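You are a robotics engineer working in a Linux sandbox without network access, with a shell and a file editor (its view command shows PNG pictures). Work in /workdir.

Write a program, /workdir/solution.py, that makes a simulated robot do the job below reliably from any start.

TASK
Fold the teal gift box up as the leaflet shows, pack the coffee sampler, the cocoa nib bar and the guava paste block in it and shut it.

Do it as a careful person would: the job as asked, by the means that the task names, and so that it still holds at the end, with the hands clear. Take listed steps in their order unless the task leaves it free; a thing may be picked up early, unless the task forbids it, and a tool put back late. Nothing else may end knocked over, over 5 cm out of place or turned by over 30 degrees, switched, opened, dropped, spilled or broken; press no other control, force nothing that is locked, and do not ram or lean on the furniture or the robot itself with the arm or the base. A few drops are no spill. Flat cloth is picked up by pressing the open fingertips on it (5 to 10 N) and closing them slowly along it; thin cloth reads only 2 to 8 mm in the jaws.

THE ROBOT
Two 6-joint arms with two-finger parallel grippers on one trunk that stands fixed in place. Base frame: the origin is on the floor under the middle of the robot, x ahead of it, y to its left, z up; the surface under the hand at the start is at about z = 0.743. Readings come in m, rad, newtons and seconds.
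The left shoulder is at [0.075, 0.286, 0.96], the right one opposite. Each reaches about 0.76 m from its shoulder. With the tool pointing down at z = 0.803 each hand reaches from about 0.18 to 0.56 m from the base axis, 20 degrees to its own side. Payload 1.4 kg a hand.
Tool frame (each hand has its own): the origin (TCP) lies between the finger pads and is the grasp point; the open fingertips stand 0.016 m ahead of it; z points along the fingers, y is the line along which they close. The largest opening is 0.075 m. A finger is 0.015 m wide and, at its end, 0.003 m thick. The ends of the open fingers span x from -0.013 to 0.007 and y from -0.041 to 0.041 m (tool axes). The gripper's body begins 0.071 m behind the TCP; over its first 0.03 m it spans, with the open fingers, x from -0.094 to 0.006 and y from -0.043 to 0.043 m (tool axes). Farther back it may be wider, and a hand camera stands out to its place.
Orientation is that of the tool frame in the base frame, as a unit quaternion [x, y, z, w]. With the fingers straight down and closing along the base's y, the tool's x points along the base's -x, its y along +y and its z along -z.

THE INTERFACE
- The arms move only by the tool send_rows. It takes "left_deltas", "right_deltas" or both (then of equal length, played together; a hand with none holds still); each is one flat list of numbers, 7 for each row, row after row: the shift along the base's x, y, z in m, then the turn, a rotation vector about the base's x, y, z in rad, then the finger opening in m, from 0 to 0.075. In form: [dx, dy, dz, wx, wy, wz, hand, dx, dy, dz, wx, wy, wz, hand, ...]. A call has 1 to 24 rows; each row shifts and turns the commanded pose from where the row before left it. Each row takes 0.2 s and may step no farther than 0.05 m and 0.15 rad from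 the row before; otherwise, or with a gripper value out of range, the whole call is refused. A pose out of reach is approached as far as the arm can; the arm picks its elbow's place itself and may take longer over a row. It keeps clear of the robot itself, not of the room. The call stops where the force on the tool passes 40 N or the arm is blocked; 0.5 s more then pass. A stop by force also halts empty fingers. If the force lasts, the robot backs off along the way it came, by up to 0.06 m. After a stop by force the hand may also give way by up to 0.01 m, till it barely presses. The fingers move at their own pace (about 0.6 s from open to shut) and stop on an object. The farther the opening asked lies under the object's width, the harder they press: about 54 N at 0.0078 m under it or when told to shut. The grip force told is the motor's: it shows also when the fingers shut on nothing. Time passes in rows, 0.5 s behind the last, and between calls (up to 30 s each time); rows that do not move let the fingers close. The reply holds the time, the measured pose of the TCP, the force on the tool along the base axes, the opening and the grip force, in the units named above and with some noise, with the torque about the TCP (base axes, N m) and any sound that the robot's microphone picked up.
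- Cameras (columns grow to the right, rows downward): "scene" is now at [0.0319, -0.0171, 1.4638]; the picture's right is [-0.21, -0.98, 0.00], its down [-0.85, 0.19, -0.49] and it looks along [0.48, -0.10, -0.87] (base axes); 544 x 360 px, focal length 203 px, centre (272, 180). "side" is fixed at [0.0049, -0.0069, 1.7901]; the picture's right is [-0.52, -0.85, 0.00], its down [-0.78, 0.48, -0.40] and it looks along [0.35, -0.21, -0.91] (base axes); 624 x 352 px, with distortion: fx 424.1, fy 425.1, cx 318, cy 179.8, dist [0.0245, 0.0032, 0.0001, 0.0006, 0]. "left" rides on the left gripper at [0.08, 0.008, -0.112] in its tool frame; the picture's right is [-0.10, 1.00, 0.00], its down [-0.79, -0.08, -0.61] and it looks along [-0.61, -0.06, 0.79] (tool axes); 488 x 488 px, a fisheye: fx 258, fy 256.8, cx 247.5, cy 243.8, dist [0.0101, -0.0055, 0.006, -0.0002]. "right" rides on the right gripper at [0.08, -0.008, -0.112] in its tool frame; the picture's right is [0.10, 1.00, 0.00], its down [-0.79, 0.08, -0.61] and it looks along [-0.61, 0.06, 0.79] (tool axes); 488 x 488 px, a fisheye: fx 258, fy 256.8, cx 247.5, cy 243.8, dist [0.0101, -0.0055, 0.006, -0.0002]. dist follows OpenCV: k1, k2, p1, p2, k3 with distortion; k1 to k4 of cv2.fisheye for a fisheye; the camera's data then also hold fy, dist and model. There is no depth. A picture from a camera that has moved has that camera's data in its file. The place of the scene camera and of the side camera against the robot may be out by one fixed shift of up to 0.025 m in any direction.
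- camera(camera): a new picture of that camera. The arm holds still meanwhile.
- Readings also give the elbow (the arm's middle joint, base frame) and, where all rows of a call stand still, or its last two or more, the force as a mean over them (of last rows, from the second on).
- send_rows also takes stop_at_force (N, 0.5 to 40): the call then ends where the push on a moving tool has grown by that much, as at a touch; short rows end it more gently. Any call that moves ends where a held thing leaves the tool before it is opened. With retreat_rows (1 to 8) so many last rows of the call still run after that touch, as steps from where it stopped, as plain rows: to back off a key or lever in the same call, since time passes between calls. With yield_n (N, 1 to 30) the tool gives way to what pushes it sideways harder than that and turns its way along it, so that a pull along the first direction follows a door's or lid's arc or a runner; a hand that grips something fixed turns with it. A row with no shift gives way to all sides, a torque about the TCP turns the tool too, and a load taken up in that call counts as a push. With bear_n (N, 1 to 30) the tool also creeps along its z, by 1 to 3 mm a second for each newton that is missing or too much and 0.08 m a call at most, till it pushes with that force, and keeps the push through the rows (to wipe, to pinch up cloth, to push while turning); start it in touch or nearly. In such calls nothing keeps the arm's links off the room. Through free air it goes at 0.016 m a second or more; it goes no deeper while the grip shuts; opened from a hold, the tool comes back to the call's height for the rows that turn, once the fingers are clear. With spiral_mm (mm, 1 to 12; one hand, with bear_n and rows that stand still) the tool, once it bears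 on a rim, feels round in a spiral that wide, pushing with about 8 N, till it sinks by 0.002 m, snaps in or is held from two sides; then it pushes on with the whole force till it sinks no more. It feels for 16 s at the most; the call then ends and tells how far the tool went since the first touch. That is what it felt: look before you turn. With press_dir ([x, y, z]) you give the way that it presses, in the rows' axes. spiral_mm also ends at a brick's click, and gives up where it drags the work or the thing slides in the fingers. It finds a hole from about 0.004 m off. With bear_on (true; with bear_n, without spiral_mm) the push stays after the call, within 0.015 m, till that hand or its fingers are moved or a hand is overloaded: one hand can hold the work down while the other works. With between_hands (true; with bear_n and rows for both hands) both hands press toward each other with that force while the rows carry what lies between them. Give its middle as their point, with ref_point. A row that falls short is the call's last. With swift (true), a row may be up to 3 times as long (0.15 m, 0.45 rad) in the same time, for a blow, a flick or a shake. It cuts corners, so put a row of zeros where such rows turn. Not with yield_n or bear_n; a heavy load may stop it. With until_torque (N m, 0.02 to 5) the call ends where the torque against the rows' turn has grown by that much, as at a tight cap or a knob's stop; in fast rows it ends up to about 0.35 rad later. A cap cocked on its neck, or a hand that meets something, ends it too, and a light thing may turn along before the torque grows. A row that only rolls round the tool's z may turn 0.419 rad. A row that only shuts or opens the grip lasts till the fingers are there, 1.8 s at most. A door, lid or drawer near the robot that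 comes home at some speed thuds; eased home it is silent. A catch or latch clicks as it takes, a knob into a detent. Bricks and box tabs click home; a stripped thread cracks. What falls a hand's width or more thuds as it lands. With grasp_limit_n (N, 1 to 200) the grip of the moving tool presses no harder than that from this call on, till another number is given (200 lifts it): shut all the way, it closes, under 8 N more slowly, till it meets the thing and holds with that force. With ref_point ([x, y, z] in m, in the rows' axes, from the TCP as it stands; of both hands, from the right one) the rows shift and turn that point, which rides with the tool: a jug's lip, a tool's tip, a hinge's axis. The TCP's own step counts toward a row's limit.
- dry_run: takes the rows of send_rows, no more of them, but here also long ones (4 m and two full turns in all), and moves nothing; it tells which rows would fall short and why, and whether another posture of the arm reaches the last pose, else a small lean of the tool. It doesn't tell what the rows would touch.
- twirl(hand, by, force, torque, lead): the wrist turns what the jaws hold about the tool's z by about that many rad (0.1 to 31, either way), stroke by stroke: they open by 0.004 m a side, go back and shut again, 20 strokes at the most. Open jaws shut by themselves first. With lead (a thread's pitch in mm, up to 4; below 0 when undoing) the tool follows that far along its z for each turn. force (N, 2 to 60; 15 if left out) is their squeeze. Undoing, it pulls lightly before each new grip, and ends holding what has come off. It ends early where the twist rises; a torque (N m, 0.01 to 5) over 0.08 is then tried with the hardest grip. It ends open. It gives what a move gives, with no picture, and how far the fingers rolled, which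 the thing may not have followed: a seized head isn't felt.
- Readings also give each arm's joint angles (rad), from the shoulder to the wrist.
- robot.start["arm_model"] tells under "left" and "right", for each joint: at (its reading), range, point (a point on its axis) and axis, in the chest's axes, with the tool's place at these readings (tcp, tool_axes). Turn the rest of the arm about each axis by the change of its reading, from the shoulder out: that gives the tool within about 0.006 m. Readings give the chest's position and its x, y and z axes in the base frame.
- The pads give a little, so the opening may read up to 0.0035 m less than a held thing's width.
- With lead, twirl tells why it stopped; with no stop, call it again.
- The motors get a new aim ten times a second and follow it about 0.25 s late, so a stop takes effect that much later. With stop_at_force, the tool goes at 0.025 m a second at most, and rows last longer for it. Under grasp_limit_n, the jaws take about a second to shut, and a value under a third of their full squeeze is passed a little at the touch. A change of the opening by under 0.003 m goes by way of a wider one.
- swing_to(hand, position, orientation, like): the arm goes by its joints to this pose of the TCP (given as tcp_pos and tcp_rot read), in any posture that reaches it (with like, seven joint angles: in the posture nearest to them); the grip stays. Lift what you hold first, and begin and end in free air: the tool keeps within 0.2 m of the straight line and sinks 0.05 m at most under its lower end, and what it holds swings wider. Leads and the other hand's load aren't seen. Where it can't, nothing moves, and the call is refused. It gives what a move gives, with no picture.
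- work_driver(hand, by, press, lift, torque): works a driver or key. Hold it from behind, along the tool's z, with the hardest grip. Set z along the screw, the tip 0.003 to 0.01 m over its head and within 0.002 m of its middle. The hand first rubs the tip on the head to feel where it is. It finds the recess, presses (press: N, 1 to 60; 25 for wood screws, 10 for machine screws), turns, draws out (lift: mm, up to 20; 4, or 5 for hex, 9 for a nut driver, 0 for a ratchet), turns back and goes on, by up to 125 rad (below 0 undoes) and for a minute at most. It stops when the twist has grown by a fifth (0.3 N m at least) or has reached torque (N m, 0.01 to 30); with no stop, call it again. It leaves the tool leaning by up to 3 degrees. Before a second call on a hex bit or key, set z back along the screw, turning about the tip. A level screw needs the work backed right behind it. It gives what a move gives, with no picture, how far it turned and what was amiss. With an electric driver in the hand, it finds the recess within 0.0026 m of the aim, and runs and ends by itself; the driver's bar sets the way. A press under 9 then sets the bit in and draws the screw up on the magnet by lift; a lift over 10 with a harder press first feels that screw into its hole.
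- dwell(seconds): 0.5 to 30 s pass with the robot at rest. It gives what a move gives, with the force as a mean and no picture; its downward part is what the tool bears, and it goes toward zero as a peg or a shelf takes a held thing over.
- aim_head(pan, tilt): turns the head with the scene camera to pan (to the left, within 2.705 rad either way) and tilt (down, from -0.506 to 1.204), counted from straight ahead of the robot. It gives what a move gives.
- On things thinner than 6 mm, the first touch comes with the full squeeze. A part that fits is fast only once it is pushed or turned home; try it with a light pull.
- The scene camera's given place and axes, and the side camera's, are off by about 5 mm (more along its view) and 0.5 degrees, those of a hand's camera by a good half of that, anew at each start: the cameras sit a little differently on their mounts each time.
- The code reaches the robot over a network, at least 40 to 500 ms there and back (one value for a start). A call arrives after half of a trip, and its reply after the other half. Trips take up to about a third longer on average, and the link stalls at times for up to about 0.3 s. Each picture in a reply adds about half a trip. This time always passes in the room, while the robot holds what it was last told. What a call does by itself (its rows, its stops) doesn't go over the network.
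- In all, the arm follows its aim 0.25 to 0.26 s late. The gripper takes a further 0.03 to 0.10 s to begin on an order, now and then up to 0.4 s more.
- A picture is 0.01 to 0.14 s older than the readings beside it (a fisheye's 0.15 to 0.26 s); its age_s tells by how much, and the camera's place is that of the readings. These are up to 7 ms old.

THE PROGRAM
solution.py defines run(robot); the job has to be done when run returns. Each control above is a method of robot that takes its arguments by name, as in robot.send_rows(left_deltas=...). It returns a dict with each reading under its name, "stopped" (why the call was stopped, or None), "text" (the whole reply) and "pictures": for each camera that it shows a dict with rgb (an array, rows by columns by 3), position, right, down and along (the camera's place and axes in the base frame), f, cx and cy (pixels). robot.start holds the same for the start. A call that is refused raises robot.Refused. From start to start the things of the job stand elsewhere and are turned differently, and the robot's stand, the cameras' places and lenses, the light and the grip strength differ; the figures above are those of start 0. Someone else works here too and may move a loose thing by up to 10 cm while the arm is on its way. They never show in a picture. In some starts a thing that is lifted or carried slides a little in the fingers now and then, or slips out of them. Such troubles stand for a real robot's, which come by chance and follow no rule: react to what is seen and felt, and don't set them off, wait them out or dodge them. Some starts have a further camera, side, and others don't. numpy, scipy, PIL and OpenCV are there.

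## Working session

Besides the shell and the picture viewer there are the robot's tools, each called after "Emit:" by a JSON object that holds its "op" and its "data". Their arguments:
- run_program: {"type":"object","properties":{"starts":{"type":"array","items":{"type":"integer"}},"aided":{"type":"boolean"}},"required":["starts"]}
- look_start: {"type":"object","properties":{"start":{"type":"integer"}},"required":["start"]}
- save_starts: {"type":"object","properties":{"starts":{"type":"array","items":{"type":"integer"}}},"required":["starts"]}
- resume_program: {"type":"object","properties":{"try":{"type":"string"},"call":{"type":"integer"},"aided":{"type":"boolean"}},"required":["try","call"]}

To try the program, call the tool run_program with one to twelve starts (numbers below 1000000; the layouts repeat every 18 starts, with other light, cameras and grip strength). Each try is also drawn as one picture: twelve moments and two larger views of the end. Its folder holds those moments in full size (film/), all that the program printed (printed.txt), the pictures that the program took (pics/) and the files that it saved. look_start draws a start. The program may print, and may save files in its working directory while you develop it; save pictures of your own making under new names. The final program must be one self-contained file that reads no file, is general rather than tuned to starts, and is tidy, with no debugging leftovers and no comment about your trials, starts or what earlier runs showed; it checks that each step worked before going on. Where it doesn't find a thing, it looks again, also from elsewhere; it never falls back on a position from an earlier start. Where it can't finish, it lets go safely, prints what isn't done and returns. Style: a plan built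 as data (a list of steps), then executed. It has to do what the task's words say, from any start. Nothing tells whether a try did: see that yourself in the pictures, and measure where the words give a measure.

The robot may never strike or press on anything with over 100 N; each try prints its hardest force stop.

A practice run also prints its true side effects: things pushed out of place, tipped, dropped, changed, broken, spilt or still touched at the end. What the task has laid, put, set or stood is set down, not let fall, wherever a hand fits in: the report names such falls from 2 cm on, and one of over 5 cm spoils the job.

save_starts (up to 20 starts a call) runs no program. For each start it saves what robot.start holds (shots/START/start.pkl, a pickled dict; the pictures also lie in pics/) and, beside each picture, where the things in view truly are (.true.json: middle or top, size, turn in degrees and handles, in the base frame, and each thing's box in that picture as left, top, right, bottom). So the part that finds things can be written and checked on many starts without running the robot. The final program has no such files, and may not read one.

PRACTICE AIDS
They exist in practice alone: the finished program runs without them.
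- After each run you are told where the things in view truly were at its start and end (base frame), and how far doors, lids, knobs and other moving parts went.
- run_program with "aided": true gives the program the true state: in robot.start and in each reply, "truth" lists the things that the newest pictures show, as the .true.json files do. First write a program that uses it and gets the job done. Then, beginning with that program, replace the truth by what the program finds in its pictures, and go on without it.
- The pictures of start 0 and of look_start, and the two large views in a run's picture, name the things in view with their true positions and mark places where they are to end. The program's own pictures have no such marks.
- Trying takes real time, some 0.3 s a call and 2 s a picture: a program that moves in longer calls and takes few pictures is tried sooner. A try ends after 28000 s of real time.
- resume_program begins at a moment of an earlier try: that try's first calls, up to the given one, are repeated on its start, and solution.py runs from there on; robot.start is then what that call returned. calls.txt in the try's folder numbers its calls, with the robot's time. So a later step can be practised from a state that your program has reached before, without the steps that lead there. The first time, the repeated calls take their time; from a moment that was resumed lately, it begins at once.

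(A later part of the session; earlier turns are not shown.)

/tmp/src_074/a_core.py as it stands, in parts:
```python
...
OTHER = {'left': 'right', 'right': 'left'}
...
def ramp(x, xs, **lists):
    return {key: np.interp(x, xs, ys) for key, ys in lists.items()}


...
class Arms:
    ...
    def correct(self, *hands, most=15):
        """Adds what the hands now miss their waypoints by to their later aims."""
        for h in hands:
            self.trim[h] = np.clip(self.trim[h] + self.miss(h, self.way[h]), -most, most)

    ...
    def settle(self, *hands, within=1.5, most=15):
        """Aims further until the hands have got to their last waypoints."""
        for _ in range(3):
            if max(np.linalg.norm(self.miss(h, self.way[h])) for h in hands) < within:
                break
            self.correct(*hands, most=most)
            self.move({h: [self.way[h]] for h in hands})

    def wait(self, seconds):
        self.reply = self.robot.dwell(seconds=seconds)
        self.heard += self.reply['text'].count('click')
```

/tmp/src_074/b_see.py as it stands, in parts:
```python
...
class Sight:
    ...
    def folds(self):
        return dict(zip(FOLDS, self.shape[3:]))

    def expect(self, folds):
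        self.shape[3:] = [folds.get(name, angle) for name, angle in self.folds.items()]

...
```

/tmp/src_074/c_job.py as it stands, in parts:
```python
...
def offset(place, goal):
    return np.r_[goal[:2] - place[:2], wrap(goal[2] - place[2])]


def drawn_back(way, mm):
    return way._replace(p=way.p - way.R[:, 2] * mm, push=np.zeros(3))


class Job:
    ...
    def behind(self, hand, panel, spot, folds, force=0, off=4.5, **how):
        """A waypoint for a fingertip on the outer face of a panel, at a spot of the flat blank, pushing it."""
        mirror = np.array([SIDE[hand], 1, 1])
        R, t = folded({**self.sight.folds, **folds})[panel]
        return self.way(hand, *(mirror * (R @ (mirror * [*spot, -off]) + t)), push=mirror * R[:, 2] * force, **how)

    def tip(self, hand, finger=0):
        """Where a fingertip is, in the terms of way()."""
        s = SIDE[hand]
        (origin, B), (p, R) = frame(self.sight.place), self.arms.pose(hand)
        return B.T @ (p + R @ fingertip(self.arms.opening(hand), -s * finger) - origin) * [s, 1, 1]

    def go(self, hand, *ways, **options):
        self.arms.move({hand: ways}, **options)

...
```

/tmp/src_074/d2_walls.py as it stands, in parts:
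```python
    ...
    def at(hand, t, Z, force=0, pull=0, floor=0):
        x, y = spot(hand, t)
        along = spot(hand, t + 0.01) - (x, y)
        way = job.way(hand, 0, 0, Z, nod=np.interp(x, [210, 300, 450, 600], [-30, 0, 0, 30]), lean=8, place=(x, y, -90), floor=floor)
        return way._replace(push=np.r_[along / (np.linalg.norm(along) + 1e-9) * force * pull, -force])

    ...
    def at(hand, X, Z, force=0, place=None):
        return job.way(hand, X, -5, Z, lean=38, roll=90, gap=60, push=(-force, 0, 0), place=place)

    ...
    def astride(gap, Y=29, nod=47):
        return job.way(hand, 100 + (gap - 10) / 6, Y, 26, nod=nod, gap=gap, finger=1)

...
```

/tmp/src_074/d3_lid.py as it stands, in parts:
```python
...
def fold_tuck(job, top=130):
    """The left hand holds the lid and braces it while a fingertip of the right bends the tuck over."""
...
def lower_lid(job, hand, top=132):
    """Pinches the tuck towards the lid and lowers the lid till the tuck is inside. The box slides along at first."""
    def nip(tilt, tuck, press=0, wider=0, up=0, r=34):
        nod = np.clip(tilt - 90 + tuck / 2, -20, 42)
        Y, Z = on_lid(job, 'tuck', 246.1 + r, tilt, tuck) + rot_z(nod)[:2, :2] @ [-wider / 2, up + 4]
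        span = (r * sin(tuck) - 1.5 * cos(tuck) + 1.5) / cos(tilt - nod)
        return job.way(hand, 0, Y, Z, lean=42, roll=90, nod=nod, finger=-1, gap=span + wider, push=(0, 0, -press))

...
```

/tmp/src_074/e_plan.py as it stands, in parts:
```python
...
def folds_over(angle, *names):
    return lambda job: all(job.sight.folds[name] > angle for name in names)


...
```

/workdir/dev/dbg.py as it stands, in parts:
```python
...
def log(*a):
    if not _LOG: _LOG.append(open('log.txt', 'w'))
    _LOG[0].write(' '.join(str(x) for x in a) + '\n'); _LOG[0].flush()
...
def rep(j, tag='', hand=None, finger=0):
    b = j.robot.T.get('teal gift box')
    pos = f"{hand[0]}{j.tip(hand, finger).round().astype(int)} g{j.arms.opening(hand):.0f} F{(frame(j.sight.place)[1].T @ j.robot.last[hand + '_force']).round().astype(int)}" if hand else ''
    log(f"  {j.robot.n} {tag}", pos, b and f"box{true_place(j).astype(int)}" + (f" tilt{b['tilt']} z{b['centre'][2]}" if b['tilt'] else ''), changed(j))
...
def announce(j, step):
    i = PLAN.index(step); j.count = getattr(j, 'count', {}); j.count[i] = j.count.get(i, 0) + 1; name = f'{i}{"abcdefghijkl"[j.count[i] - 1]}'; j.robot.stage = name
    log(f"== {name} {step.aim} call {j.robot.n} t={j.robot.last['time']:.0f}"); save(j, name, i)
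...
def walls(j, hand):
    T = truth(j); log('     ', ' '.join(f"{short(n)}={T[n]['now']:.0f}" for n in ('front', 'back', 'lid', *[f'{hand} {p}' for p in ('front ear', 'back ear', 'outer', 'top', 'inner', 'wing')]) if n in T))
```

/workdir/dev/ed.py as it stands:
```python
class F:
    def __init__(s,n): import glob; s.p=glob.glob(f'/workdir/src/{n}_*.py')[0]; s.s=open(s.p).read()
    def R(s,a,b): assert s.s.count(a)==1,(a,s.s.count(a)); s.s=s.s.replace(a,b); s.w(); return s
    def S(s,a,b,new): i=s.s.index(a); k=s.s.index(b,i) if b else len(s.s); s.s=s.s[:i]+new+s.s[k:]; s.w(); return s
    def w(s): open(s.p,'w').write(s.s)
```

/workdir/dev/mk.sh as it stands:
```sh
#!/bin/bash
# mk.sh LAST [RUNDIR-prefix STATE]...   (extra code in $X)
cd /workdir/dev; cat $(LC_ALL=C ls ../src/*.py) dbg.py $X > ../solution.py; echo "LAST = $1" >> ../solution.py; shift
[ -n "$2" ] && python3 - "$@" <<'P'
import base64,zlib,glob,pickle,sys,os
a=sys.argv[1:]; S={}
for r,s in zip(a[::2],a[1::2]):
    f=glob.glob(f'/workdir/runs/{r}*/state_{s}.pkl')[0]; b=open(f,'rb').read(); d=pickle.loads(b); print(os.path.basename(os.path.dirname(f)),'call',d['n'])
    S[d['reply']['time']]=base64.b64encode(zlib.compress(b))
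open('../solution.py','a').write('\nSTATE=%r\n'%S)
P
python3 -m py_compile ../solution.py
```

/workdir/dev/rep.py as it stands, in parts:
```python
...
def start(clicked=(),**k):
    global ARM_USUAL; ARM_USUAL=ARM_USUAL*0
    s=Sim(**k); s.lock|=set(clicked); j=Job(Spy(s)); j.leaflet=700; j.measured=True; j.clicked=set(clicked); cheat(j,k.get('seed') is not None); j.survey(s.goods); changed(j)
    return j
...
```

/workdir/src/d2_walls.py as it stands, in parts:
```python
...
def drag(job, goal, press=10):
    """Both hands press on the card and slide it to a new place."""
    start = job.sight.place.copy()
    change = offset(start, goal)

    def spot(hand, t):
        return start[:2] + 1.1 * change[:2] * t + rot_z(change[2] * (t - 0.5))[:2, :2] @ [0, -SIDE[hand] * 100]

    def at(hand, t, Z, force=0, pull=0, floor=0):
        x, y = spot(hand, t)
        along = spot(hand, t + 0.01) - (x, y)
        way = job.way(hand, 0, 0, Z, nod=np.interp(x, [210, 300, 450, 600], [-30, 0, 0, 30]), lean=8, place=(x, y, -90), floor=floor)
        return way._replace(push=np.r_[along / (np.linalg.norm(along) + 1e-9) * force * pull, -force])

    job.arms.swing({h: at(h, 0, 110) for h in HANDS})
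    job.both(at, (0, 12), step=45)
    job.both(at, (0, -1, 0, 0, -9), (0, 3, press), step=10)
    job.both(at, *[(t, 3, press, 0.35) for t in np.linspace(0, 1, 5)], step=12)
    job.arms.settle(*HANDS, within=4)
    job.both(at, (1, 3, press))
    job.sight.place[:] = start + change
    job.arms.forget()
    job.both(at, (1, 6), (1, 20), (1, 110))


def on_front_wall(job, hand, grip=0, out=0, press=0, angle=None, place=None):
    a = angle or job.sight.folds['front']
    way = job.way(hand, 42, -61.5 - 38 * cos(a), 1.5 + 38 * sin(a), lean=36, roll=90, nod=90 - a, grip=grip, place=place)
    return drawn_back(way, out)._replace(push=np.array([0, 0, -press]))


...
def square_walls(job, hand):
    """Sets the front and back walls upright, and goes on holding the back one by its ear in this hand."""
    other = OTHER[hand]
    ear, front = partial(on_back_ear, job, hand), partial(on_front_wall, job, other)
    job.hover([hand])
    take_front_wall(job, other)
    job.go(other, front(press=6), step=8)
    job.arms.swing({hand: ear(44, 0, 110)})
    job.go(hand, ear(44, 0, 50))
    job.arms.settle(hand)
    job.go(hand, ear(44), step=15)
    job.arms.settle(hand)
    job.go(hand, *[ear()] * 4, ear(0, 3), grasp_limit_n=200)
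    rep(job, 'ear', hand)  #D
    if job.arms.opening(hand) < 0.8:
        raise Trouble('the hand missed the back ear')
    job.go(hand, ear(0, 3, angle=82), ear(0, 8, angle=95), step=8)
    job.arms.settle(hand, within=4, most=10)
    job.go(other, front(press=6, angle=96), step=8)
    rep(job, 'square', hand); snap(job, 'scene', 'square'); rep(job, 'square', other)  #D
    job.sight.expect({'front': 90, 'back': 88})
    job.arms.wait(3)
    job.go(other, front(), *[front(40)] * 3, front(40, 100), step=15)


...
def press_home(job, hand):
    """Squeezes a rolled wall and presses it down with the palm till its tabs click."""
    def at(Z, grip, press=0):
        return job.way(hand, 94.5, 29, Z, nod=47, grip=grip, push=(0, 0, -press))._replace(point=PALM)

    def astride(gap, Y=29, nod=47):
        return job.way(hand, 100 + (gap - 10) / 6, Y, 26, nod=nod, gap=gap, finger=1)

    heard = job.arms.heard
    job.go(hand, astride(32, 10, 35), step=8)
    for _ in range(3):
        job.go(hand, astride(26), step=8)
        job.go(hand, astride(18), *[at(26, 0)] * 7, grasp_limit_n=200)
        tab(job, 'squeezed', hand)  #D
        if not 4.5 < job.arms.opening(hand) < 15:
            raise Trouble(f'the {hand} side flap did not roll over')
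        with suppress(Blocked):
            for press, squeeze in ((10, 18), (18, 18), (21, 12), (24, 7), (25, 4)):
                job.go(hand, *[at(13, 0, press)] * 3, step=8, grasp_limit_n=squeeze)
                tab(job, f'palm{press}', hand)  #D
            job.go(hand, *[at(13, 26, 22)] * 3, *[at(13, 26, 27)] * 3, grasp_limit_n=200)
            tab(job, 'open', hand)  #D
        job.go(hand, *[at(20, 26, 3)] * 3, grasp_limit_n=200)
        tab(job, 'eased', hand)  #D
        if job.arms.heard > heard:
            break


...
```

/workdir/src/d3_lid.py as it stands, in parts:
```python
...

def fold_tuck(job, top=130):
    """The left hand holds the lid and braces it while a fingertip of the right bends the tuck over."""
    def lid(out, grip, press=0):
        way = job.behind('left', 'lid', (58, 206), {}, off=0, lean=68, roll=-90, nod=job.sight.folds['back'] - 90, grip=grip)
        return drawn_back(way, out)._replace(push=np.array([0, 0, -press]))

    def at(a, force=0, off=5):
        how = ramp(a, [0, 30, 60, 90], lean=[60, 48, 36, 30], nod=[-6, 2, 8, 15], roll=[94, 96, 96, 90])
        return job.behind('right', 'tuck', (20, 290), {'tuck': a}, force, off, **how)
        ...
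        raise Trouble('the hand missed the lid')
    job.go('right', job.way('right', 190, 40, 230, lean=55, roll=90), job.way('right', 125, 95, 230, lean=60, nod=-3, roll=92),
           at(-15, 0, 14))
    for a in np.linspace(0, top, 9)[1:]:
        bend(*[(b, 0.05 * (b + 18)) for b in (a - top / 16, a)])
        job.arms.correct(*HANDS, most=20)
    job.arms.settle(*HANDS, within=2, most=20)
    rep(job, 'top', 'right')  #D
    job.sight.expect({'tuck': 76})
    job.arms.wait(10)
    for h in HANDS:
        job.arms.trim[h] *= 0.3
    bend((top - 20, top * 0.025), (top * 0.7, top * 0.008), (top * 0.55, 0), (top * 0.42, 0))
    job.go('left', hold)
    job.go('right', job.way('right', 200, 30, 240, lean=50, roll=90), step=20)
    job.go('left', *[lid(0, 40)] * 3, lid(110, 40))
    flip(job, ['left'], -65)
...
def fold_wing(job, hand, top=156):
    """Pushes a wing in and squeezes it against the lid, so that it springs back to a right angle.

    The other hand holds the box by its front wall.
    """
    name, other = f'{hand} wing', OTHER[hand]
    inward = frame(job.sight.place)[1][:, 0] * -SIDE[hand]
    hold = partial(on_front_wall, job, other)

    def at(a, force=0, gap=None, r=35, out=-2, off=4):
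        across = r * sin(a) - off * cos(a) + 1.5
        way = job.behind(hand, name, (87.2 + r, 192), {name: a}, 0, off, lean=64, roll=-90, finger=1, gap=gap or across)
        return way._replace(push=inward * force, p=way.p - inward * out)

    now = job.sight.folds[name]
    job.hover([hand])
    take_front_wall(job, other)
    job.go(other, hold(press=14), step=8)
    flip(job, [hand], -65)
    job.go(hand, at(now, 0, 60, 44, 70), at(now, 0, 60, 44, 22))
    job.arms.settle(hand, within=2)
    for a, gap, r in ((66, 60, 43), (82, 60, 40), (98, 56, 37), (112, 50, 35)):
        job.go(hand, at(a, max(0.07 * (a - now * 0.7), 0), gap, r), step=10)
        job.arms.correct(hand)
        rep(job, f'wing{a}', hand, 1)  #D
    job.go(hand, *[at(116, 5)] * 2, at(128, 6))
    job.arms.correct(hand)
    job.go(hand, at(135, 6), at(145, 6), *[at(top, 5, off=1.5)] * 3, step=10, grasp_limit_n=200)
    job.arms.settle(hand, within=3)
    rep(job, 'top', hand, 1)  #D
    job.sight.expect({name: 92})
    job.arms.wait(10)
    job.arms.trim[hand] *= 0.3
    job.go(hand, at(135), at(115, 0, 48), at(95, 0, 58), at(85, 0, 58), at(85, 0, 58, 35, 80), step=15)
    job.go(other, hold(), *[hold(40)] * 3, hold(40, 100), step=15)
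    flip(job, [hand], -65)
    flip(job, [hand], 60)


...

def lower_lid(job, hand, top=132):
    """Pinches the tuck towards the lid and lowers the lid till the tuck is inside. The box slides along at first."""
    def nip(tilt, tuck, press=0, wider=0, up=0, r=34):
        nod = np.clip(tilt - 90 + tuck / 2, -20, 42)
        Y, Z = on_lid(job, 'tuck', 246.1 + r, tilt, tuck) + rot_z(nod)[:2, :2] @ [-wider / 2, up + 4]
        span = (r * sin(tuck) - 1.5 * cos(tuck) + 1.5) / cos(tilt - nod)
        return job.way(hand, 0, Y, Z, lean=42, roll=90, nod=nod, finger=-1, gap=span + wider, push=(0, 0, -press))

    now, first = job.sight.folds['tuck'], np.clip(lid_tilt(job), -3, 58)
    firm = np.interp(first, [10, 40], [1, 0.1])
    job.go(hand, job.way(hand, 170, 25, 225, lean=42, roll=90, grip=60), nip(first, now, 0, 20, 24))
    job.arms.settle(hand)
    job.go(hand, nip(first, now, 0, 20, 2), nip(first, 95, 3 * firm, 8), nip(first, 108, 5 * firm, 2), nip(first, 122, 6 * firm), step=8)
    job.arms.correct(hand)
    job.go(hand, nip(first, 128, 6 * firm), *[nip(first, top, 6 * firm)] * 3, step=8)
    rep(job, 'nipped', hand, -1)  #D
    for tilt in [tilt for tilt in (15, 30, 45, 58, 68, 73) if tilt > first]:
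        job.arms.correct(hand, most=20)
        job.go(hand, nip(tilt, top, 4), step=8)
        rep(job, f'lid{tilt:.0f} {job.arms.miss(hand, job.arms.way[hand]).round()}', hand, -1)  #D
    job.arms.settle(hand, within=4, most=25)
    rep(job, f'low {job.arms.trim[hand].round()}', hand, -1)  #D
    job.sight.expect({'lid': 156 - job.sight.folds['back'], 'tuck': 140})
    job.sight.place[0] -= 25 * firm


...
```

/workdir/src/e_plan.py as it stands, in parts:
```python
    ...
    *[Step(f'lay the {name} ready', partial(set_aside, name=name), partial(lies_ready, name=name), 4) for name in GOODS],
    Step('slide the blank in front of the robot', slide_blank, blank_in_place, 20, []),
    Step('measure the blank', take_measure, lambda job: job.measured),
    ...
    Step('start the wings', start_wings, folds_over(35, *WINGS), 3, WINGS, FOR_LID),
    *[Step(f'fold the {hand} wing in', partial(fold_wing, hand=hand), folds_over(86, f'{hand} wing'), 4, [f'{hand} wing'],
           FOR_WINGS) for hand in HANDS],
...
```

```bash
cd /workdir/runs; for s in 69; do echo "#### $s"; awk '/^== 23a/,/^== 25c/' 074_start$s/log.txt | grep -v '^  !' | cut -c1-170; done; for s in 58 71; do echo "#### $s"; awk '/^== 23a/,/^FINI/' 074_start$s/log.txt | grep -v '^  !' | cut -c1-170; done
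```

```text
#### 69
== 23a fold the tuck call 658 t=1302
-- bring [347.   0. -90.]
  666 front wall l[ 43 -63  38] g2 F[ 1  1 -1] box[427  -5 -89] 
 look (334, 0.88, 893) [349.   3. -89.] err[-0.1  1.9 -0.1] RT=90(82) RI=90(98)
  683 lid l[ 58  71 149] g2 F[0 3 0] box[359   2 -89] 
  695 top r[ 20  33 163] g0 F[ 2 -5  1] box[363  -2 -90] tilt2 z0.748 LW=-1 lid=3 tuck=128
 look (349, 0.86, 1010) [351.  -2. -90.] err[-0.8  1.2  0.2] tuck=73(76) RT=90(82) RI=90(98)
== 24a start the wings call 707 t=1397
  713 top r[ 87  37 107] g2 F[2 1 2] box[369  -4 -89] LW=84 RW=86
 look (343, 0.85, 1038) [357.  -3. -89.] err[-0.5  1.7 -0.2] LW=48(48) RW=49(49) RT=90(82) RI=90(98)
== 25a fold the left wing in call 721 t=1434
  728 front wall r[ 41 -57  39] g3 F[1 0 3] box[373  -3 -90] lid=0 RW=49
  733 wing66 l[102  28 133] g60 F[-3  6 -2] box[373  -3 -89] LW=48
  734 wing82 l[ 93  27 135] g60 F[-4  8 -3] box[373  -3 -89] tuck=76
  735 wing98 l[ 81  28 136] g56 F[-2  6 -3] box[373  -3 -89] 
  736 wing112 l[ 75  32 133] g50 F[-1  0  2] box[373  -3 -89] 
  740 top l[ 56  52 134] g17 F[-6 -3  5] box[375  -5 -91] LW=18
 look (358, 0.84, 1032) [365.  -6. -91.] err[-0.6  0.2  0. ] LW=31(30) RT=90(82) RI=90(98)
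== 25b fold the left wing in call 750 t=1497
-- bring [347.   0. -90.]
  756 front wall l[ 40 -58  41] g2 F[-2 -1  0] box[379  -6 -91] back=90 LW=30
 look (392, 0.86, 1118) [348.   3. -90.] err[-0.6  1.2  0.1] RT=90(82) RI=90(98)
  772 front wall r[ 41 -60  40] g2 F[ 1 -1  2] box[359   3 -90] 
  778 wing66 l[102  18 131] g60 F[-2  1 -1] box[359   3 -90] LW=35
  779 wing82 l[ 93  19 130] g60 F[-2  4 -3] box[359   3 -90] 
  780 wing98 l[ 82  20 130] g56 F[-1  3 -1] box[359   3 -90] 
  781 wing112 l[ 74  23 132] g50 F[-2  3 -2] box[359   3 -90] 
  786 top l[ 56  46 133] g17 F[-9  5 -1] box[361   1 -91] LW=20
 look (365, 0.83, 1115) [352.  -0. -91.] err[-0.1 -0.  -0. ] RT=90(82) RI=90(98)
== 25c fold the left wing in call 796 t=1588
#### 58
== 23a fold the tuck call 581 t=1087
-- bring [347.   0. -90.]
  587 front wall l[ 43 -61  39] g2 F[0 0 1] box[438   4 -85] 
 look (359, 0.86, 1118) [350.   1. -89.] err[-0.3  0.7 -0.6] RT=90(82) RI=90(98)
  605 lid l[ 57  71 146] g2 F[ 0 -1  2] box[352   0 -91] 
  617 top r[ 20  33 165] g0 F[-2  2  4] box[354  -2 -93] tuck=126
 look (379, 0.88, 1197) [350.   2. -92.] err[-0.7  0.1 -0.1] tuck=71(75) RT=90(82) RI=90(98)
== 24a start the wings call 629 t=1173
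  635 top r[ 86  37 108] g2 F[ 2 -1 -3] box[360   1 -93] LW=85 RW=84
 look (362, 0.85, 1206) [357.   3. -93.] err[-0.2 -0.2 -0.2] LW=47(48) RW=48(47) RT=90(82) RI=90(98)
== 25a fold the left wing in call 643 t=1208
  650 front wall r[ 42 -61  40] g2 F[0 3 0] box[359   1 -93] RW=47
  655 wing66 l[105  27 136] g60 F[-4  5 -3] box[359   1 -93] LW=69
  656 wing82 l[ 94  25 135] g60 F[-3  5 -3] box[359   1 -93] LW=82 tuck=75
  657 wing98 l[ 81  28 134] g56 F[-3  4 -1] box[359   1 -93] LW=100
  658 wing112 l[ 74  30 132] g50 F[-2  2  1] box[359   1 -93] LW=110
  660 top l[ 55  51 133] g18 F[-3 -3  2] box[360   0 -93] LW=154
 look (348, 0.85, 1224) [359.   1. -94.] err[-1.  -0.4  0. ] LW=98(92) RT=90(82) RI=90(98)
== 26a fold the right wing in call 670 t=1264
  678 front wall l[ 41 -62  39] g2 F[0 1 0] box[361  -1 -94] LW=92
  683 wing66 r[105  28 132] g60 F[ 4  4 -1] box[361  -1 -94] RW=68
  684 wing82 r[ 94  26 133] g60 F[ 5  7 -5] box[361  -1 -94] RW=82
  685 wing98 r[ 82  28 134] g56 F[ 3  5 -2] box[361  -1 -94] RW=96
  686 wing112 r[ 74  32 134] g50 F[ 3 -1  2] box[361  -1 -94] lid=-3 RW=107
  688 top r[ 54  52 134] g17 F[ 4 -2  1] box[361   0 -93] lid=2 RW=154
 look (326, 0.85, 1250) [362.   2. -93.] err[ 0.8 -0.6 -0.8] RW=96(92) RT=90(82) RI=90(98)
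== 27a shut the lid call 698 t=1321
-- bring [378.   0. -90.]
  704 front wall l[ 42 -61  39] g2 F[ 1  2 -1] box[364   0 -94] 
 look (350, 0.86, 1250) [377.   2. -90.] err[-0.5  1.2  0.3] RT=90(82) RI=90(97)
  716 nipped r[  2  41 162] g29 F[ 1 -4  3] box[377  -2 -91] RW=92 tuck=136
  717 lid15 [-5.  1.  4.] r[  1  20 154] g31 F[0 5 0] box[372  -2 -91] back=88 lid=7 tuck=140
  718 lid30 [ 1.  2. -4.] r[  2  -8 146] g30 F[-2  6  3] box[359  -2 -91] back=91 lid=11
  719 lid45 [-5. -0. -7.] r[  0 -19 128] g30 F[-2  5  3] box[358  -2 -91] lid=21 tuck=148
  720 lid58 [ 1. -1. -0.] r[ -1 -35 100] g30 F[0 1 7] box[358  -2 -91] lid=43
  721 lid68 [ 4. -0.  4.] r[  0 -42  79] g29 F[0 1 5] box[358  -2 -91] lid=61 tuck=152
  722 lid73 [4. 0. 4.] r[  0 -42  70] g30 F[0 0 3] box[357  -2 -91] lid=68
  723 low [3. 3. 7.] r[  0 -42  70] g35 F[ 0 -2  0] box[358  -1 -91] lid=66 tuck=148
 look (68, 0.81, 494) [350.   2. -91.] err[-6.9  0.8 -0.1] lid=70(66) tuck=140(154) RT=90(82) RI=90(97)
  727 landed l[45 -7 99] g0 F[-1  3  6] box[356  -2 -90] tuck=154
  728 loose l[ 50 -20  85] g0 F[0 3 5] box[353   2 -87] lid=79 tuck=139
  729 gone l[ 51 -21  84] g0 F[1 2 4] box[355   2 -84] tuck=101
  730 pressed l[ 54 -31  66] g0 F[-2 -2 14] box[349   6 -82] lid=91 tuck=93
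 look (259, 0.9, 1003) [349.   8. -81.] err[-0.2 -0.1  0.3] back=91(91) lid=90(91) tuck=85(91) RT=90(82) RI=90(97)
FINISHED
#### 71
== 23a fold the tuck call 662 t=1418
-- bring [347.   0. -90.]
  671 front wall l[ 41 -59  42] g2 F[0 0 0] box[419   4 -88] tilt1 z0.745 
 look (370, 0.88, 711) [349.   2. -89.] err[-0.3  1.3  0.1] RT=90(80) RI=90(99)
  687 lid l[ 59  73 143] g2 F[-1  0  4] box[348   1 -89] 
  697 top r[ 21  39 164] g0 F[ 5 -7  0] box[348   1 -90] tuck=129
 look (366, 0.86, 933) [350.  -1. -90.] err[-0.   0.   0.9] tuck=70(76) RT=90(80) RI=90(99)
== 24a start the wings call 709 t=1518
  715 top r[ 88  41 110] g2 F[ 4 -1  1] box[360   0 -90] LW=84 RW=85
 look (364, 0.86, 928) [359.  -1. -90.] err[-0.9 -0.6  0.5] LW=47(48) RW=50(48) RT=90(80) RI=90(99)
== 25a fold the left wing in call 723 t=1557
  731 front wall r[ 41 -59  40] g2 F[-1  3  0] box[360   0 -90] back=86 RW=48
  736 wing66 l[105  27 132] g60 F[ 1 -2 -1] box[360   0 -90] LW=72
  737 wing82 l[ 94  28 132] g60 F[-1  1 -1] box[360   0 -90] LW=84 tuck=75
  738 wing98 l[ 83  29 133] g56 F[-4  6 -3] box[360   0 -90] LW=96
  739 wing112 l[ 74  32 132] g49 F[-4  3 -2] box[360   0 -90] LW=108
  741 top l[ 54  53 133] g17 F[-3 -4  0] box[361  -1 -91] LW=156
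 look (380, 0.87, 1027) [361.  -3. -91.] err[-0.7 -0.9  0.8] tuck=70(75) LW=98(93) RT=90(80) RI=90(99)
== 26a fold the right wing in call 751 t=1623
  760 front wall l[ 43 -62  38] g3 F[1 0 3] box[359  -1 -90] LW=93
  767 wing66 r[103  25 131] g60 F[ 4  7 -3] box[359  -1 -90] RW=73
  768 wing82 r[ 94  26 132] g60 F[ 4  5 -2] box[359  -1 -90] RW=84
  769 wing98 r[ 84  28 133] g56 F[ 5  6 -4] box[359  -1 -90] RW=97
  770 wing112 r[ 74  32 133] g50 F[ 4  5 -2] box[359  -1 -90] RW=110
  773 top r[ 53  50 134] g17 F[ 4  7 -2] box[360   0 -90] lid=4 RW=157
 look (372, 0.86, 1011) [361.  -1. -90.] err[-0.6  0.3  0.8] tuck=70(75) RW=96(94) RT=90(80) RI=90(99)
== 27a shut the lid call 783 t=1692
-- bring [378.   0. -90.]
  789 front wall l[ 41 -60  39] g3 F[-1 -2  2] box[361  -1 -90] lid=0
 look (384, 0.87, 1061) [375.  -1. -90.] err[-0.2  1.2  0.4] tuck=70(75) RT=90(80) RI=90(99)
  803 nipped r[  3  43 163] g30 F[0 0 4] box[375  -1 -90] RW=94 tuck=137
  804 lid15 [-5.  2.  2.] r[  2  21 156] g30 F[-3  9  3] box[375  -1 -90] back=89 lid=9
  805 lid30 [-3.  2. -2.] r[  2  -3 144] g30 F[-2  7  2] box[375  -1 -90] lid=22
  806 lid45 [-1.  2. -4.] r[  2 -22 125] g30 F[-2  5  3] box[375  -1 -90] lid=37
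  807 lid58 [5. 1. 4.] r[  1 -38  96] g30 F[2 1 6] box[375   0 -90] lid=58
  808 lid68 [6. 1. 7.] r[  1 -42  75] g30 F[0 0 1] box[375   1 -90] lid=72
  809 lid73 [5. 1. 4.] r[  1 -43  69] g32 F[ 0 -1  5] box[375   1 -90] lid=76
  810 low [12.  8. 15.] r[  0 -38  72] g31 F[ 0  0 -3] box[378   3 -90] 
 look (97, 0.86, 362) [373.   1. -92.] err[-5.1 -1.  -1.1] back=86(91) lid=71(74) tuck=140(140) RT=90(80) RI=90(99)
  815 landed l[ 48 -29  88] g0 F[0 0 5] box[375   2 -91] 
  816 loose l[ 49 -30  83] g0 F[0 1 8] box[376   3 -90] lid=81 tuck=129
  817 gone l[ 53 -33  77] g0 F[1 1 4] box[375   2 -90] front=89 lid=85 tuck=95
  818 pressed l[ 59 -41  63] g0 F[-3 -3 15] box[371   7 -89] lid=91 tuck=89
 look (266, 0.9, 992) [371.   7. -89.] err[-0.5  0.4  0.1] back=91(91) lid=86(84) tuck=85(95) RT=90(80) RI=90(100)
FINISHED
```

```bash
cd /workdir/runs; for d in 07[0-4]_start*; do if grep -q '^== 27a' $d/log.txt && grep -q pressed $d/log.txt; then echo "#### $d"; grep -E ' top [lr].*(tuck|[LR]W)=' $d/log.txt | sed 's/.*\] //' | tr '\n' '|'; echo; awk '/^== 27a/,/^FINI/' $d/log.txt | grep -E 'nipped|lid[0-9]|low|landed|loose|gone|pressed|look' | sed -E 's/.*box\[[^]]*\]//; s/.*err\[[^]]*\]/ LOOK/; s/R[TI]=[0-9()]*//g' | tr '\n' '|'; echo; fi; done; cat 074_start71/printed.txt | tail -30
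```

```text
#### 074_start58
tuck=126|LW=85 RW=84|LW=154|lid=2 RW=154|
 LOOK  | RW=92 tuck=136| back=88 lid=7 tuck=140| back=91 lid=11| lid=21 tuck=148| lid=43| lid=61 tuck=152| lid=68| lid=66 tuck=148| LOOK lid=70(66) tuck=140(154)  | tuck=154| lid=79 tuck=139| tuck=101| lid=91 tuck=93| LOOK back=91(91) lid=90(91) tuck=85(91)  |
#### 074_start59
tilt2 z0.748 tuck=127|tuck=132|LW=84 RW=85|LW=156|lid=3 RW=159|
 LOOK | RW=94 tuck=142| lid=6| lid=14| lid=28| lid=52 tuck=147| lid=68| lid=72| | LOOK lid=67(72) tuck=140(146)| lid=76| lid=81 tuck=138| tuck=96| lid=91 tuck=89| LOOK lid=83(82) tuck=85(97)|
#### 074_start60
tilt3 z0.75 lid=3 tuck=125|LW=86 RW=84|LW=157 lid=3|RW=154|
 LOOK | lid=4 RW=92 tuck=131| lid=8 tuck=138| back=91 lid=20| lid=35| lid=55| lid=67 tuck=141| lid=70 tuck=138| | LOOK lid=70(70) tuck=140(138)| lid=80 tuck=134| tuck=130| lid=86 tuck=93| lid=91 tuck=88| LOOK back=91(91) lid=84(86) tuck=84(93)|
#### 074_start61
tilt2 z0.747 tuck=125|LW=84 RW=86|LW=158|RW=156|
 LOOK  | RW=93 tuck=134| lid=10| back=91 lid=22| lid=38| lid=62| lid=70| lid=74 tuck=129| | LOOK lid=68(74) tuck=140(129)  | lid=80 tuck=122| front=88| lid=87 tuck=92| lid=91 tuck=88| LOOK lid=88(90) tuck=85(89)  |
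#### 074_start63
tilt1 z0.746 tuck=127|LW=84 RW=84|LW=157 lid=4|RW=156|
 LOOK tuck=69(74) LT=90(82) LI=90(97)| tuck=136| back=88 lid=9| back=91 lid=18| lid=35| lid=55 tuck=142| lid=67| lid=70| | LOOK back=86(91) lid=72(71) tuck=140(142) LT=90(82)| lid=77| lid=81 tuck=131| lid=88 tuck=92| lid=91 tuck=88| LOOK back=92(91) lid=84(86) tuck=87(93) LT=90(82) LI=90(97)|
#### 074_start71
tuck=129|LW=84 RW=85|LW=156|lid=4 RW=157|
 LOOK tuck=70(75)  | RW=94 tuck=137| back=89 lid=9| lid=22| lid=37| lid=58| lid=72| lid=76| | LOOK back=86(91) lid=71(74) tuck=140(140)  | | lid=81 tuck=129| front=89 lid=85 tuck=95| lid=91 tuck=89| LOOK back=91(91) lid=86(84) tuck=85(95)  |
```

```bash
cd /workdir/runs; for s in 64 68 61; do echo "#### $s"; awk '/^== 4a/,/^== 5a/' 074_start$s/log.txt | grep -v '^  !' | cut -c1-120; grep leaflet 074_start$s/log.txt; done; grep -A3 -- '-- bring' 074_start{64,65,66,59}/log.txt | grep -v '!' | head -50 | cut -c1-150
```

```text
#### 64
== 4a slide the blank in front of the robot call 88 t=122
match 0.86
 look (243, 0.97, 417) [ 306.   -1. -102.] err[1.7 0.5 0.2] 
== 4b slide the blank in front of the robot call 100 t=138
match 0.87
 look (237, 0.96, 417) [ 309.   -2. -100.] err[ 1.3 -0.1  0.1] 
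== 4c slide the blank in front of the robot call 112 t=154
match 0.88
 look (242, 0.95, 416) [310.  -2. -99.] err[1.7 0.6 0.4] 
== 4d slide the blank in front of the robot call 124 t=170
match 0.89
 look (244, 0.96, 419) [314.  -2. -97.] err[2.1 0.  0.6] 
== 4e slide the blank in front of the robot call 136 t=186
match 0.89
 look (248, 0.97, 423) [315.  -1. -95.] err[1.8 0.5 0.9] 
== 4f slide the blank in front of the robot call 148 t=201
match 0.89
 look (250, 0.97, 426) [316.  -1. -95.] err[1.6 0.9 0.3] 
== 5a measure the blank call 160 t=217
leaflet 644.0 [748.0, 648.0, 644.0, 644.0, 668.0, 644.0]
#### 68
== 4a slide the blank in front of the robot call 94 t=110
match 0.89
 look (248, 0.95, 390) [426.  39.  52.] err[ 0.2 -0.8  0.1] 
== 4b slide the blank in front of the robot call 103 t=127
match 0.91
 look (275, 0.96, 419) [415.  21.  33.] err[ 0.1 -0.2 -0.1] 
== 4c slide the blank in front of the robot call 115 t=144
match 0.91
 look (268, 0.94, 410) [405.  10.  18.] err[-1.   1.4 -0.1] 
== 4d slide the blank in front of the robot call 127 t=162
match 0.9
 look (255, 0.93, 393) [398.  -1.   6.] err[ 0.1  0.9 -0.7] 
== 4e slide the blank in front of the robot call 139 t=178
match 0.9
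 look (242, 0.92, 385) [394.  -9.  -6.] err[-0.4  1.  -0.4] 
== 4f slide the blank in front of the robot call 151 t=195
match 0.89
 look (256, 0.95, 381) [384. -13. -16.] err[-0.6  0.9 -0.4] 
== 4g slide the blank in front of the robot call 163 t=213
match 0.89
 look (259, 0.94, 388) [366. -13. -28.] err[-0.1  0.7  0.2] 
== 4h slide the blank in front of the robot call 173 t=230
match 0.9
 look (248, 0.94, 394) [351. -14. -43.] err[-0.8  1.4  0.1] 
== 4i slide the blank in front of the robot call 185 t=247
match 0.91
 look (261, 0.93, 409) [329. -11. -65.] err[-0.3  2.2 -0.4] 
== 4j slide the blank in front of the robot call 197 t=264
match 0.91
 look (275, 0.96, 416) [324.  -4. -80.] err[ 0.1  1.8 -0.1] 
== 4k slide the blank in front of the robot call 209 t=280
match 0.92
 look (274, 0.97, 416) [320.  -2. -84.] err[-0.   1.5 -0.2] 
== 4l slide the blank in front of the robot call 218 t=293
match 0.91
 look (269, 0.94, 416) [319.  -2. -85.] err[-0.1  0.8 -0.2] 
EXC IndexError('string index out of range') ['perform:1788', 'announce:1874']
end t= 305.9
leaflet 640.0 [764.0, 728.0, 640.0, 660.0, 740.0, 640.0]
#### 61
== 4a slide the blank in front of the robot call 67 t=98
match 0.84
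 look (231, 0.97, 474) [293. -24. -70.] err[0.3 1.2 0.1] 
== 4b slide the blank in front of the robot call 79 t=118
match 0.89
 look (223, 0.93, 492) [303.   3. -87.] err[ 1.2  0.1 -0.6] 
== 5a measure the blank call 91 t=134
leaflet 620.0 [628.0, 620.0, 620.0, 616.0, 636.0, 620.0]
074_start64/log.txt:-- bring [372.   0. -90.]
074_start64/log.txt- look (693, 0.95, 2904) [363.   1. -93.] err[-0.3  0.2 -0.1] 
074_start64/log.txt-  311 land l[ 60 -57   5] g74 F[-3 -2 17] box[357  -4 -93] back=20
074_start64/log.txt-  312 shut 71 l[ 60 -58   4] g68 F[-2 -2 22] box[356  -4 -93] 
--
074_start64/log.txt:-- bring [415.   0. -90.]
074_start64/log.txt-  689 front wall r[ 43 -61  38] g3 F[ 1 -1  2] box[391   8 -84] back=79 front=88 RBE=81 RI=69 RO=44 RT=44
074_start64/log.txt- look (420, 0.9, 1629) [411.  -1. -90.] err[-0.8 -0.8 -0. ] RFE=95(90) RO=42(41) RT=47(42)
074_start64/log.txt-  702 front wall r[ 42 -62  40] g3 F[ 1 -2  1] box[406  -6 -90] RO=41
--
074_start65/log.txt:-- bring [372.   0. -90.]
074_start65/log.txt- look (695, 0.96, 2874) [374.   0. -92.] err[-0.6  1.1 -0.2] back=25(26) RBE=14(15)
074_start65/log.txt-  227 land l[ 62 -59  -1] g75 F[ 1  2 12] box[382   1 -92] back=26
074_start65/log.txt-  228 shut 71 l[ 63 -59  -1] g72 F[-1 -2 19] box[382   1 -92] 
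--
074_start66/log.txt:-- bring [372.   0. -90.]
074_start66/log.txt- look (651, 0.96, 2926) [375.   1. -91.] err[0.7 0.3 0.1] 
074_start66/log.txt-  226 land l[ 61 -56   2] g74 F[ 1 -1 17] box[377   1 -91] back=24
074_start66/log.txt-  227 shut 71 l[ 61 -57   1] g70 F[-1 -3 20] box[377   1 -91] 
--
074_start66/log.txt:-- bring [415.   0. -90.]
074_start66/log.txt-  632 front wall r[ 43 -65  39] g2 F[0 3 3] box[402   5 -82] front=86 LFE=95 RBE=86 RI=72 RO=49 RT=44
074_start66/log.txt- look (473, 0.92, 1813) [414.   0. -90.] err[-0.2 -0.7  0.2] LBE=90(84) RT=58(43) RI=55(71)
074_start66/log.txt-  646 front wall r[ 41 -63  40] g3 F[ 2 -1  1] box[419   1 -90] 
--
074_start59/log.txt:-- bring [372.   0. -90.]
074_start59/log.txt- look (692, 0.95, 2970) [371.  -0. -88.] err[-0.2  0.6 -0.7] 
074_start59/log.txt-  291 land l[ 60 -57  -1] g75 F[-4 -1 14] box[364  -3 -88] back=21
074_start59/log.txt-  292 shut 71 l[ 61 -57  -1] g69 F[-2 -2 18] box[363  -3 -88] 
--
074_start59/log.txt:-- bring [347.   0. -90.]
074_start59/log.txt-  718 front wall l[ 42 -60  40] g3 F[-2 -2  2] box[400   3 -86] 
074_start59/log.txt- look (346, 0.83, 1011) [345.  -1. -89.] err[-0.3  1.7 -0.7] 
074_start59/log.txt-  733 lid l[ 59  71 142] g2 F[ 0 -1  2] box[335  -3 -91] 
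--
074_start59/log.txt:-- bring [378.   0. -90.]
074_start59/log.txt-  863 front wall l[ 42 -61  39] g3 F[0 3 0] box[343  -4 -90] back=89 lid=0
074_start59/log.txt- look (375, 0.87, 1223) [375.  -1. -91.] err[-1.   1.6 -0.9] 
074_start59/log.txt-  876 nipped r[  3  39 160] g28 F[ 2 -4  2] box[367  -6 -91] RW=94 tuck=142
```

```bash
cd /workdir/dev; cat > e1.py <<'E'
from ed import F
d=F('d2')
d.R('''    start = job.sight.place.copy()
    change = offset(start, goal)

''','''    start = job.sight.place.copy()
    change = offset(start, goal)
    change[2] += np.clip(change[2] / 2, -3, 3)

''')
d.R('''    """Both hands press on the card and slide it to a new place."""''','''    """Both hands press on the card and slide it to a new place. They overdo the turn, as the card lags behind."""''')
d.R('''    a = angle or job.sight.folds['front']
    way = job.way(hand, 42,''','''    a = angle or min(job.sight.folds['front'], 91)
    way = job.way(hand, 42,''')
d.R('''    job.sight.expect({'front': 90, 'back': 88})
    job.arms.wait(3)
    job.go(other, front(), *[front(40)] * 3, front(40, 100), step=15)
''','''    job.sight.expect({'front': 87, 'back': 86})
    job.arms.wait(3)
    X, Y, Z = job.tip(other)
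    clear = job.way(other, X, Y - 4.3, Z, lean=36, roll=90, nod=3)
    job.go(other, clear, clear, step=8)
    job.arms.settle(other, within=1, most=8)
    rep(job, 'back off', other); walls(job, other)  #D
    clear = clear._replace(grip=40)
    job.go(other, clear, clear, clear, drawn_back(clear, 100), step=15)
''')
d.R('''    """Sets the front and back walls upright, and goes on holding the back one by its ear in this hand."""''',
'''    """Sets the front and back walls upright, and goes on holding the back one by its ear in this hand.

    The front wall is pushed to its stop and taken back a little, so that the side flap passes inside it.
    """''')
d.R('''    for _ in range(3):
        job.go(hand, astride(26), step=8)''','''    for more in (0, 2, 4):
        job.go(hand, astride(26), step=8)''')
d.R("*[at(13, 0, press)] * 3, step=8","*[at(13, 0, press + more)] * 3, step=8")
d.R("*[at(13, 26, 22)] * 3, *[at(13, 26, 27)] * 3,","*[at(13, 26, 22 + more)] * 3, *[at(13, 26, 27 + more)] * 3,")
d=F('d3')
d.R("def fold_tuck(job, top=130):","def fold_tuck(job, top=127):")
d.R("job.sight.expect({'tuck': 76})","job.sight.expect({'tuck': 74})")
d.S("    job.go(hand, at(now, 0, 60, 44, 70)","    job.go(hand, *[at(116, 5)] * 2",'''    job.go(hand, at(now, 0, 60, 35, 70), at(now, 0, 60, 35, 22))
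    job.arms.settle(hand, within=2)
    job.go(hand, at(now, 0, 60), step=10)
    for a in np.linspace(now, 112, 2 + int(abs(112 - now) / 17))[1:]:
        job.go(hand, at(a, 0.08 * (a - now * 0.7), **ramp(a, [50, 82, 98, 112], gap=[60, 60, 56, 50], r=[36, 39, 37, 35])), step=10)
        job.arms.correct(hand)
        rep(job, f'wing{a:.0f}', hand, 1)  #D
''')
d.R('''    name, other = f'{hand} wing', OTHER[hand]
''','''    name, other = f'{hand} wing', OTHER[hand]
    top = VARIANT(job, 146, 156)  #D
''')
d.R("at(135, 6), at(145, 6), *[at(top, 5, off=1.5)] * 3","at(135, 6), at(top - 8, 6), *[at(top, 5, off=1.5)] * 3")
d.R("job.sight.expect({name: 92})","job.sight.expect({name: 0.59 * top})")
d.R("def lower_lid(job, hand, top=132):","def lower_lid(job, hand, top=121):")
d.R("nip(first, 108, 5 * firm, 2), nip(first, 122, 6 * firm), step=8)","nip(first, 106, 5 * firm, 2), nip(first, top - 6, 6 * firm), step=8)")
d.R("job.go(hand, nip(first, 128, 6 * firm), *[nip(first, top, 6 * firm)] * 3, step=8)","job.go(hand, *[nip(first, top, 6 * firm)] * 4, step=8)")
d.R("'tuck': 140})","'tuck': top + 8})")
d=F('e')
d.R("blank_in_place, 20, [])","blank_in_place, 30, [])")
d.R("folds_over(86, f'{hand} wing')","folds_over(80, f'{hand} wing')")
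s=open('dbg.py').read().replace('"abcdefghijkl"','"abcdefghijklmnopqrstuvwxyzABCDEFG"')
s+='''def VARIANT(j, *vs):
    v = vs[int(abs(j.robot.start['left_tcp_pos'][0]) * 1e4 + abs(j.robot.start['right_tcp_pos'][1]) * 1e4 + .5) % len(vs)]; log('  variant', v); return v
'''
open('dbg.py','w').write(s)
E
python3 e1.py; python3 dry.py ../runs/074_start58/state_18a.pkl "side_wall(j,'right')" 2>&1 | tail -32;  python3 dry.py ../runs/074_start58/state_25a.pkl "fold_wing(j,'left'); j.sight.expect({'right wing':30}); fold_wing(j,'right'); fold_wing(j,'right')" | grep -v 'front wall';  python3 dry.py ../runs/074_start58/state_27a.pkl "j.sight.place[:]=(378,0,-90); shut(j)"; python3 dry.py ../runs/074_start58/state_4a.pkl "slide_blank(j)"
```

```text
  front wall right [ 47. -70.  42.] margin 0.82 stand 128
  ear left [96. 29. 33.] margin 1.22 stand 124
  square left [103.  -5.  -4.] margin 0.89 stand 92
  square right [ 59. -70.  22.] margin 0.99 stand 160
  back off right [ 54. -71.  19.] margin 0.79 stand 129
      
  raised right [91. -8. 93.] margin 0.81 stand 81
  spread right [115.  -4.  54.] margin 0.88 stand 89
      
  half right [108. -19.  34.] margin 0.8 stand 80
      
  rolled right [108. -19.  18.] margin 0.77 stand 77
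      
  44 squeezed [95. 29. 29.] g3.0 gf0.1 F[-9. -1. -2.] t=None i=None heard=0
Traceback (most recent call last):
  File "/workdir/dev/dry.py", line 36, in <module>
    exec(sys.argv[2]); log('took',spy.rb.r['time']-t0,'s',spy.n,'calls')
    ~~~~^^^^^^^^^^^^^
  File "<string>", line 1, in <module>
  File "<string>", line 1520, in side_wall
  File "<string>", line 1495, in press_home
Trouble: the right side flap did not roll over
  variant 156
  wing63 left [101.  31. 135.] margin 0.41 stand 226
  wing80 left [ 94.  27. 134.] margin 0.4 stand 220
  wing96 left [ 83.  26. 134.] margin 0.33 stand 218
  wing112 left [ 73.  30. 132.] margin 0.27 stand 217
  top left [ 57.  46. 139.] margin 0.14 stand 218
  variant 156
  wing46 right [110.  40. 133.] margin 0.36 stand 213
  wing63 right [104.  33. 134.] margin 0.31 stand 205
  wing79 right [ 94.  27. 134.] margin 0.25 stand 200
  wing96 right [ 83.  26. 134.] margin 0.18 stand 198
  wing112 right [ 73.  28. 127.] margin 0.12 stand 199
  top right [ 57.  46. 139.] margin 0.07 stand 207
  variant 156
  wing102 right [ 76.  25. 137.] margin 0.15 stand 198
  wing112 right [ 74.  34. 129.] margin 0.12 stand 199
  top right [ 53.  52. 133.] margin 0.07 stand 207
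took 169.80000000000177 s 89 calls
  nipped right [ -1.  39. 159.] margin 0.23 stand 254
  lid15 [ 3. -1. -2.] right [ -1.   8. 165.] margin 0.54 stand 225
  lid30 [7. 4. 3.] right [  4. -19. 142.] margin 0.97 stand 184
  lid45 [7. 5. 6.] right [  5. -37. 117.] margin 0.92 stand 133
  lid58 [5. 5. 6.] right [  5. -45.  93.] margin 0.66 stand 83
  lid68 [ 5.  6. 15.] right [  6. -49.  66.] margin 0.42 stand 42
  lid73 [ 1.  2. 15.] right [  2. -46.  56.] margin 0.28 stand 28
  low [15. 18. 24.] right [ -3. -45.  69.] margin 0.28 stand 28
  landed left [ 64. -42.  71.] margin 0.88 stand 124
  loose left [ 67. -46.  64.] margin 0.86 stand 123
  gone left [ 67. -46.  64.] margin 0.86 stand 123
  pressed left [ 73. -54.  38.] margin 0.95 stand 120
took 52.50000000000091 s 26 calls
took 13.300000000000011 s 9 calls
```

```bash
cd /workdir/dev; ./mk.sh 27 && cp -r ../src /tmp/src_075 && sed -n '/^def pack/,/^    rep(job, .down/p' ../solution.py; nproc
```

```text
def pack(job, name):
    """Lays a good in its slot in the box."""
    if name not in job.goods:
        look_in(job, name, 'left')
        if name in job.packed:
            return
        job.survey([name])
    if name in job.goods and not best_hold(job, name, PACKING_NODS):
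        set_aside(job, name)
    hold = pick(job, name, lambda: best_hold(job, name, PACKING_NODS))
    hand, (entry, slot, tilt) = hold.hand, SLOTS[name]
    (origin, B), Y = frame(job.sight.place), 9

    def at(X, up, grip=0):
        place = np.r_[origin[:2] + B[:2, :2] @ [X, Y], job.sight.place[2] - hold.twist]
        return at_good(job, name, hold, place, up + 3, grip, tilt)

    with minding(job, name, hold):
        job.arms.swing({hand: at(SIDE[hand] * 250, 45)}, carrying=True)
        job.go(hand, at(SIDE[hand] * 190, 90), carrying=True)
        job.go(hand, at(entry, 90), at(entry, 66), carrying=True)
        job.arms.settle(hand)
        job.robot.tag = 'over'  #D
        slid = overhang(job, name, hand)
        job.robot.tag = ''; rep(job, f'over {slid:.0f}', hand)  #D
        if not -19 < slid < 24:
            raise Trouble(f'the {name} is held too near its end')
        Y += np.clip(slid - np.clip(slid, -5, 5), -10, 12)
        job.go(hand, at(entry, 27), step=15, carrying=True)
        job.arms.settle(hand)
        job.go(hand, at(entry, 4), at(slot, 2), at(slot, 0), step=8, carrying=True)
    rep(job, 'down', hand)  #D
2
```

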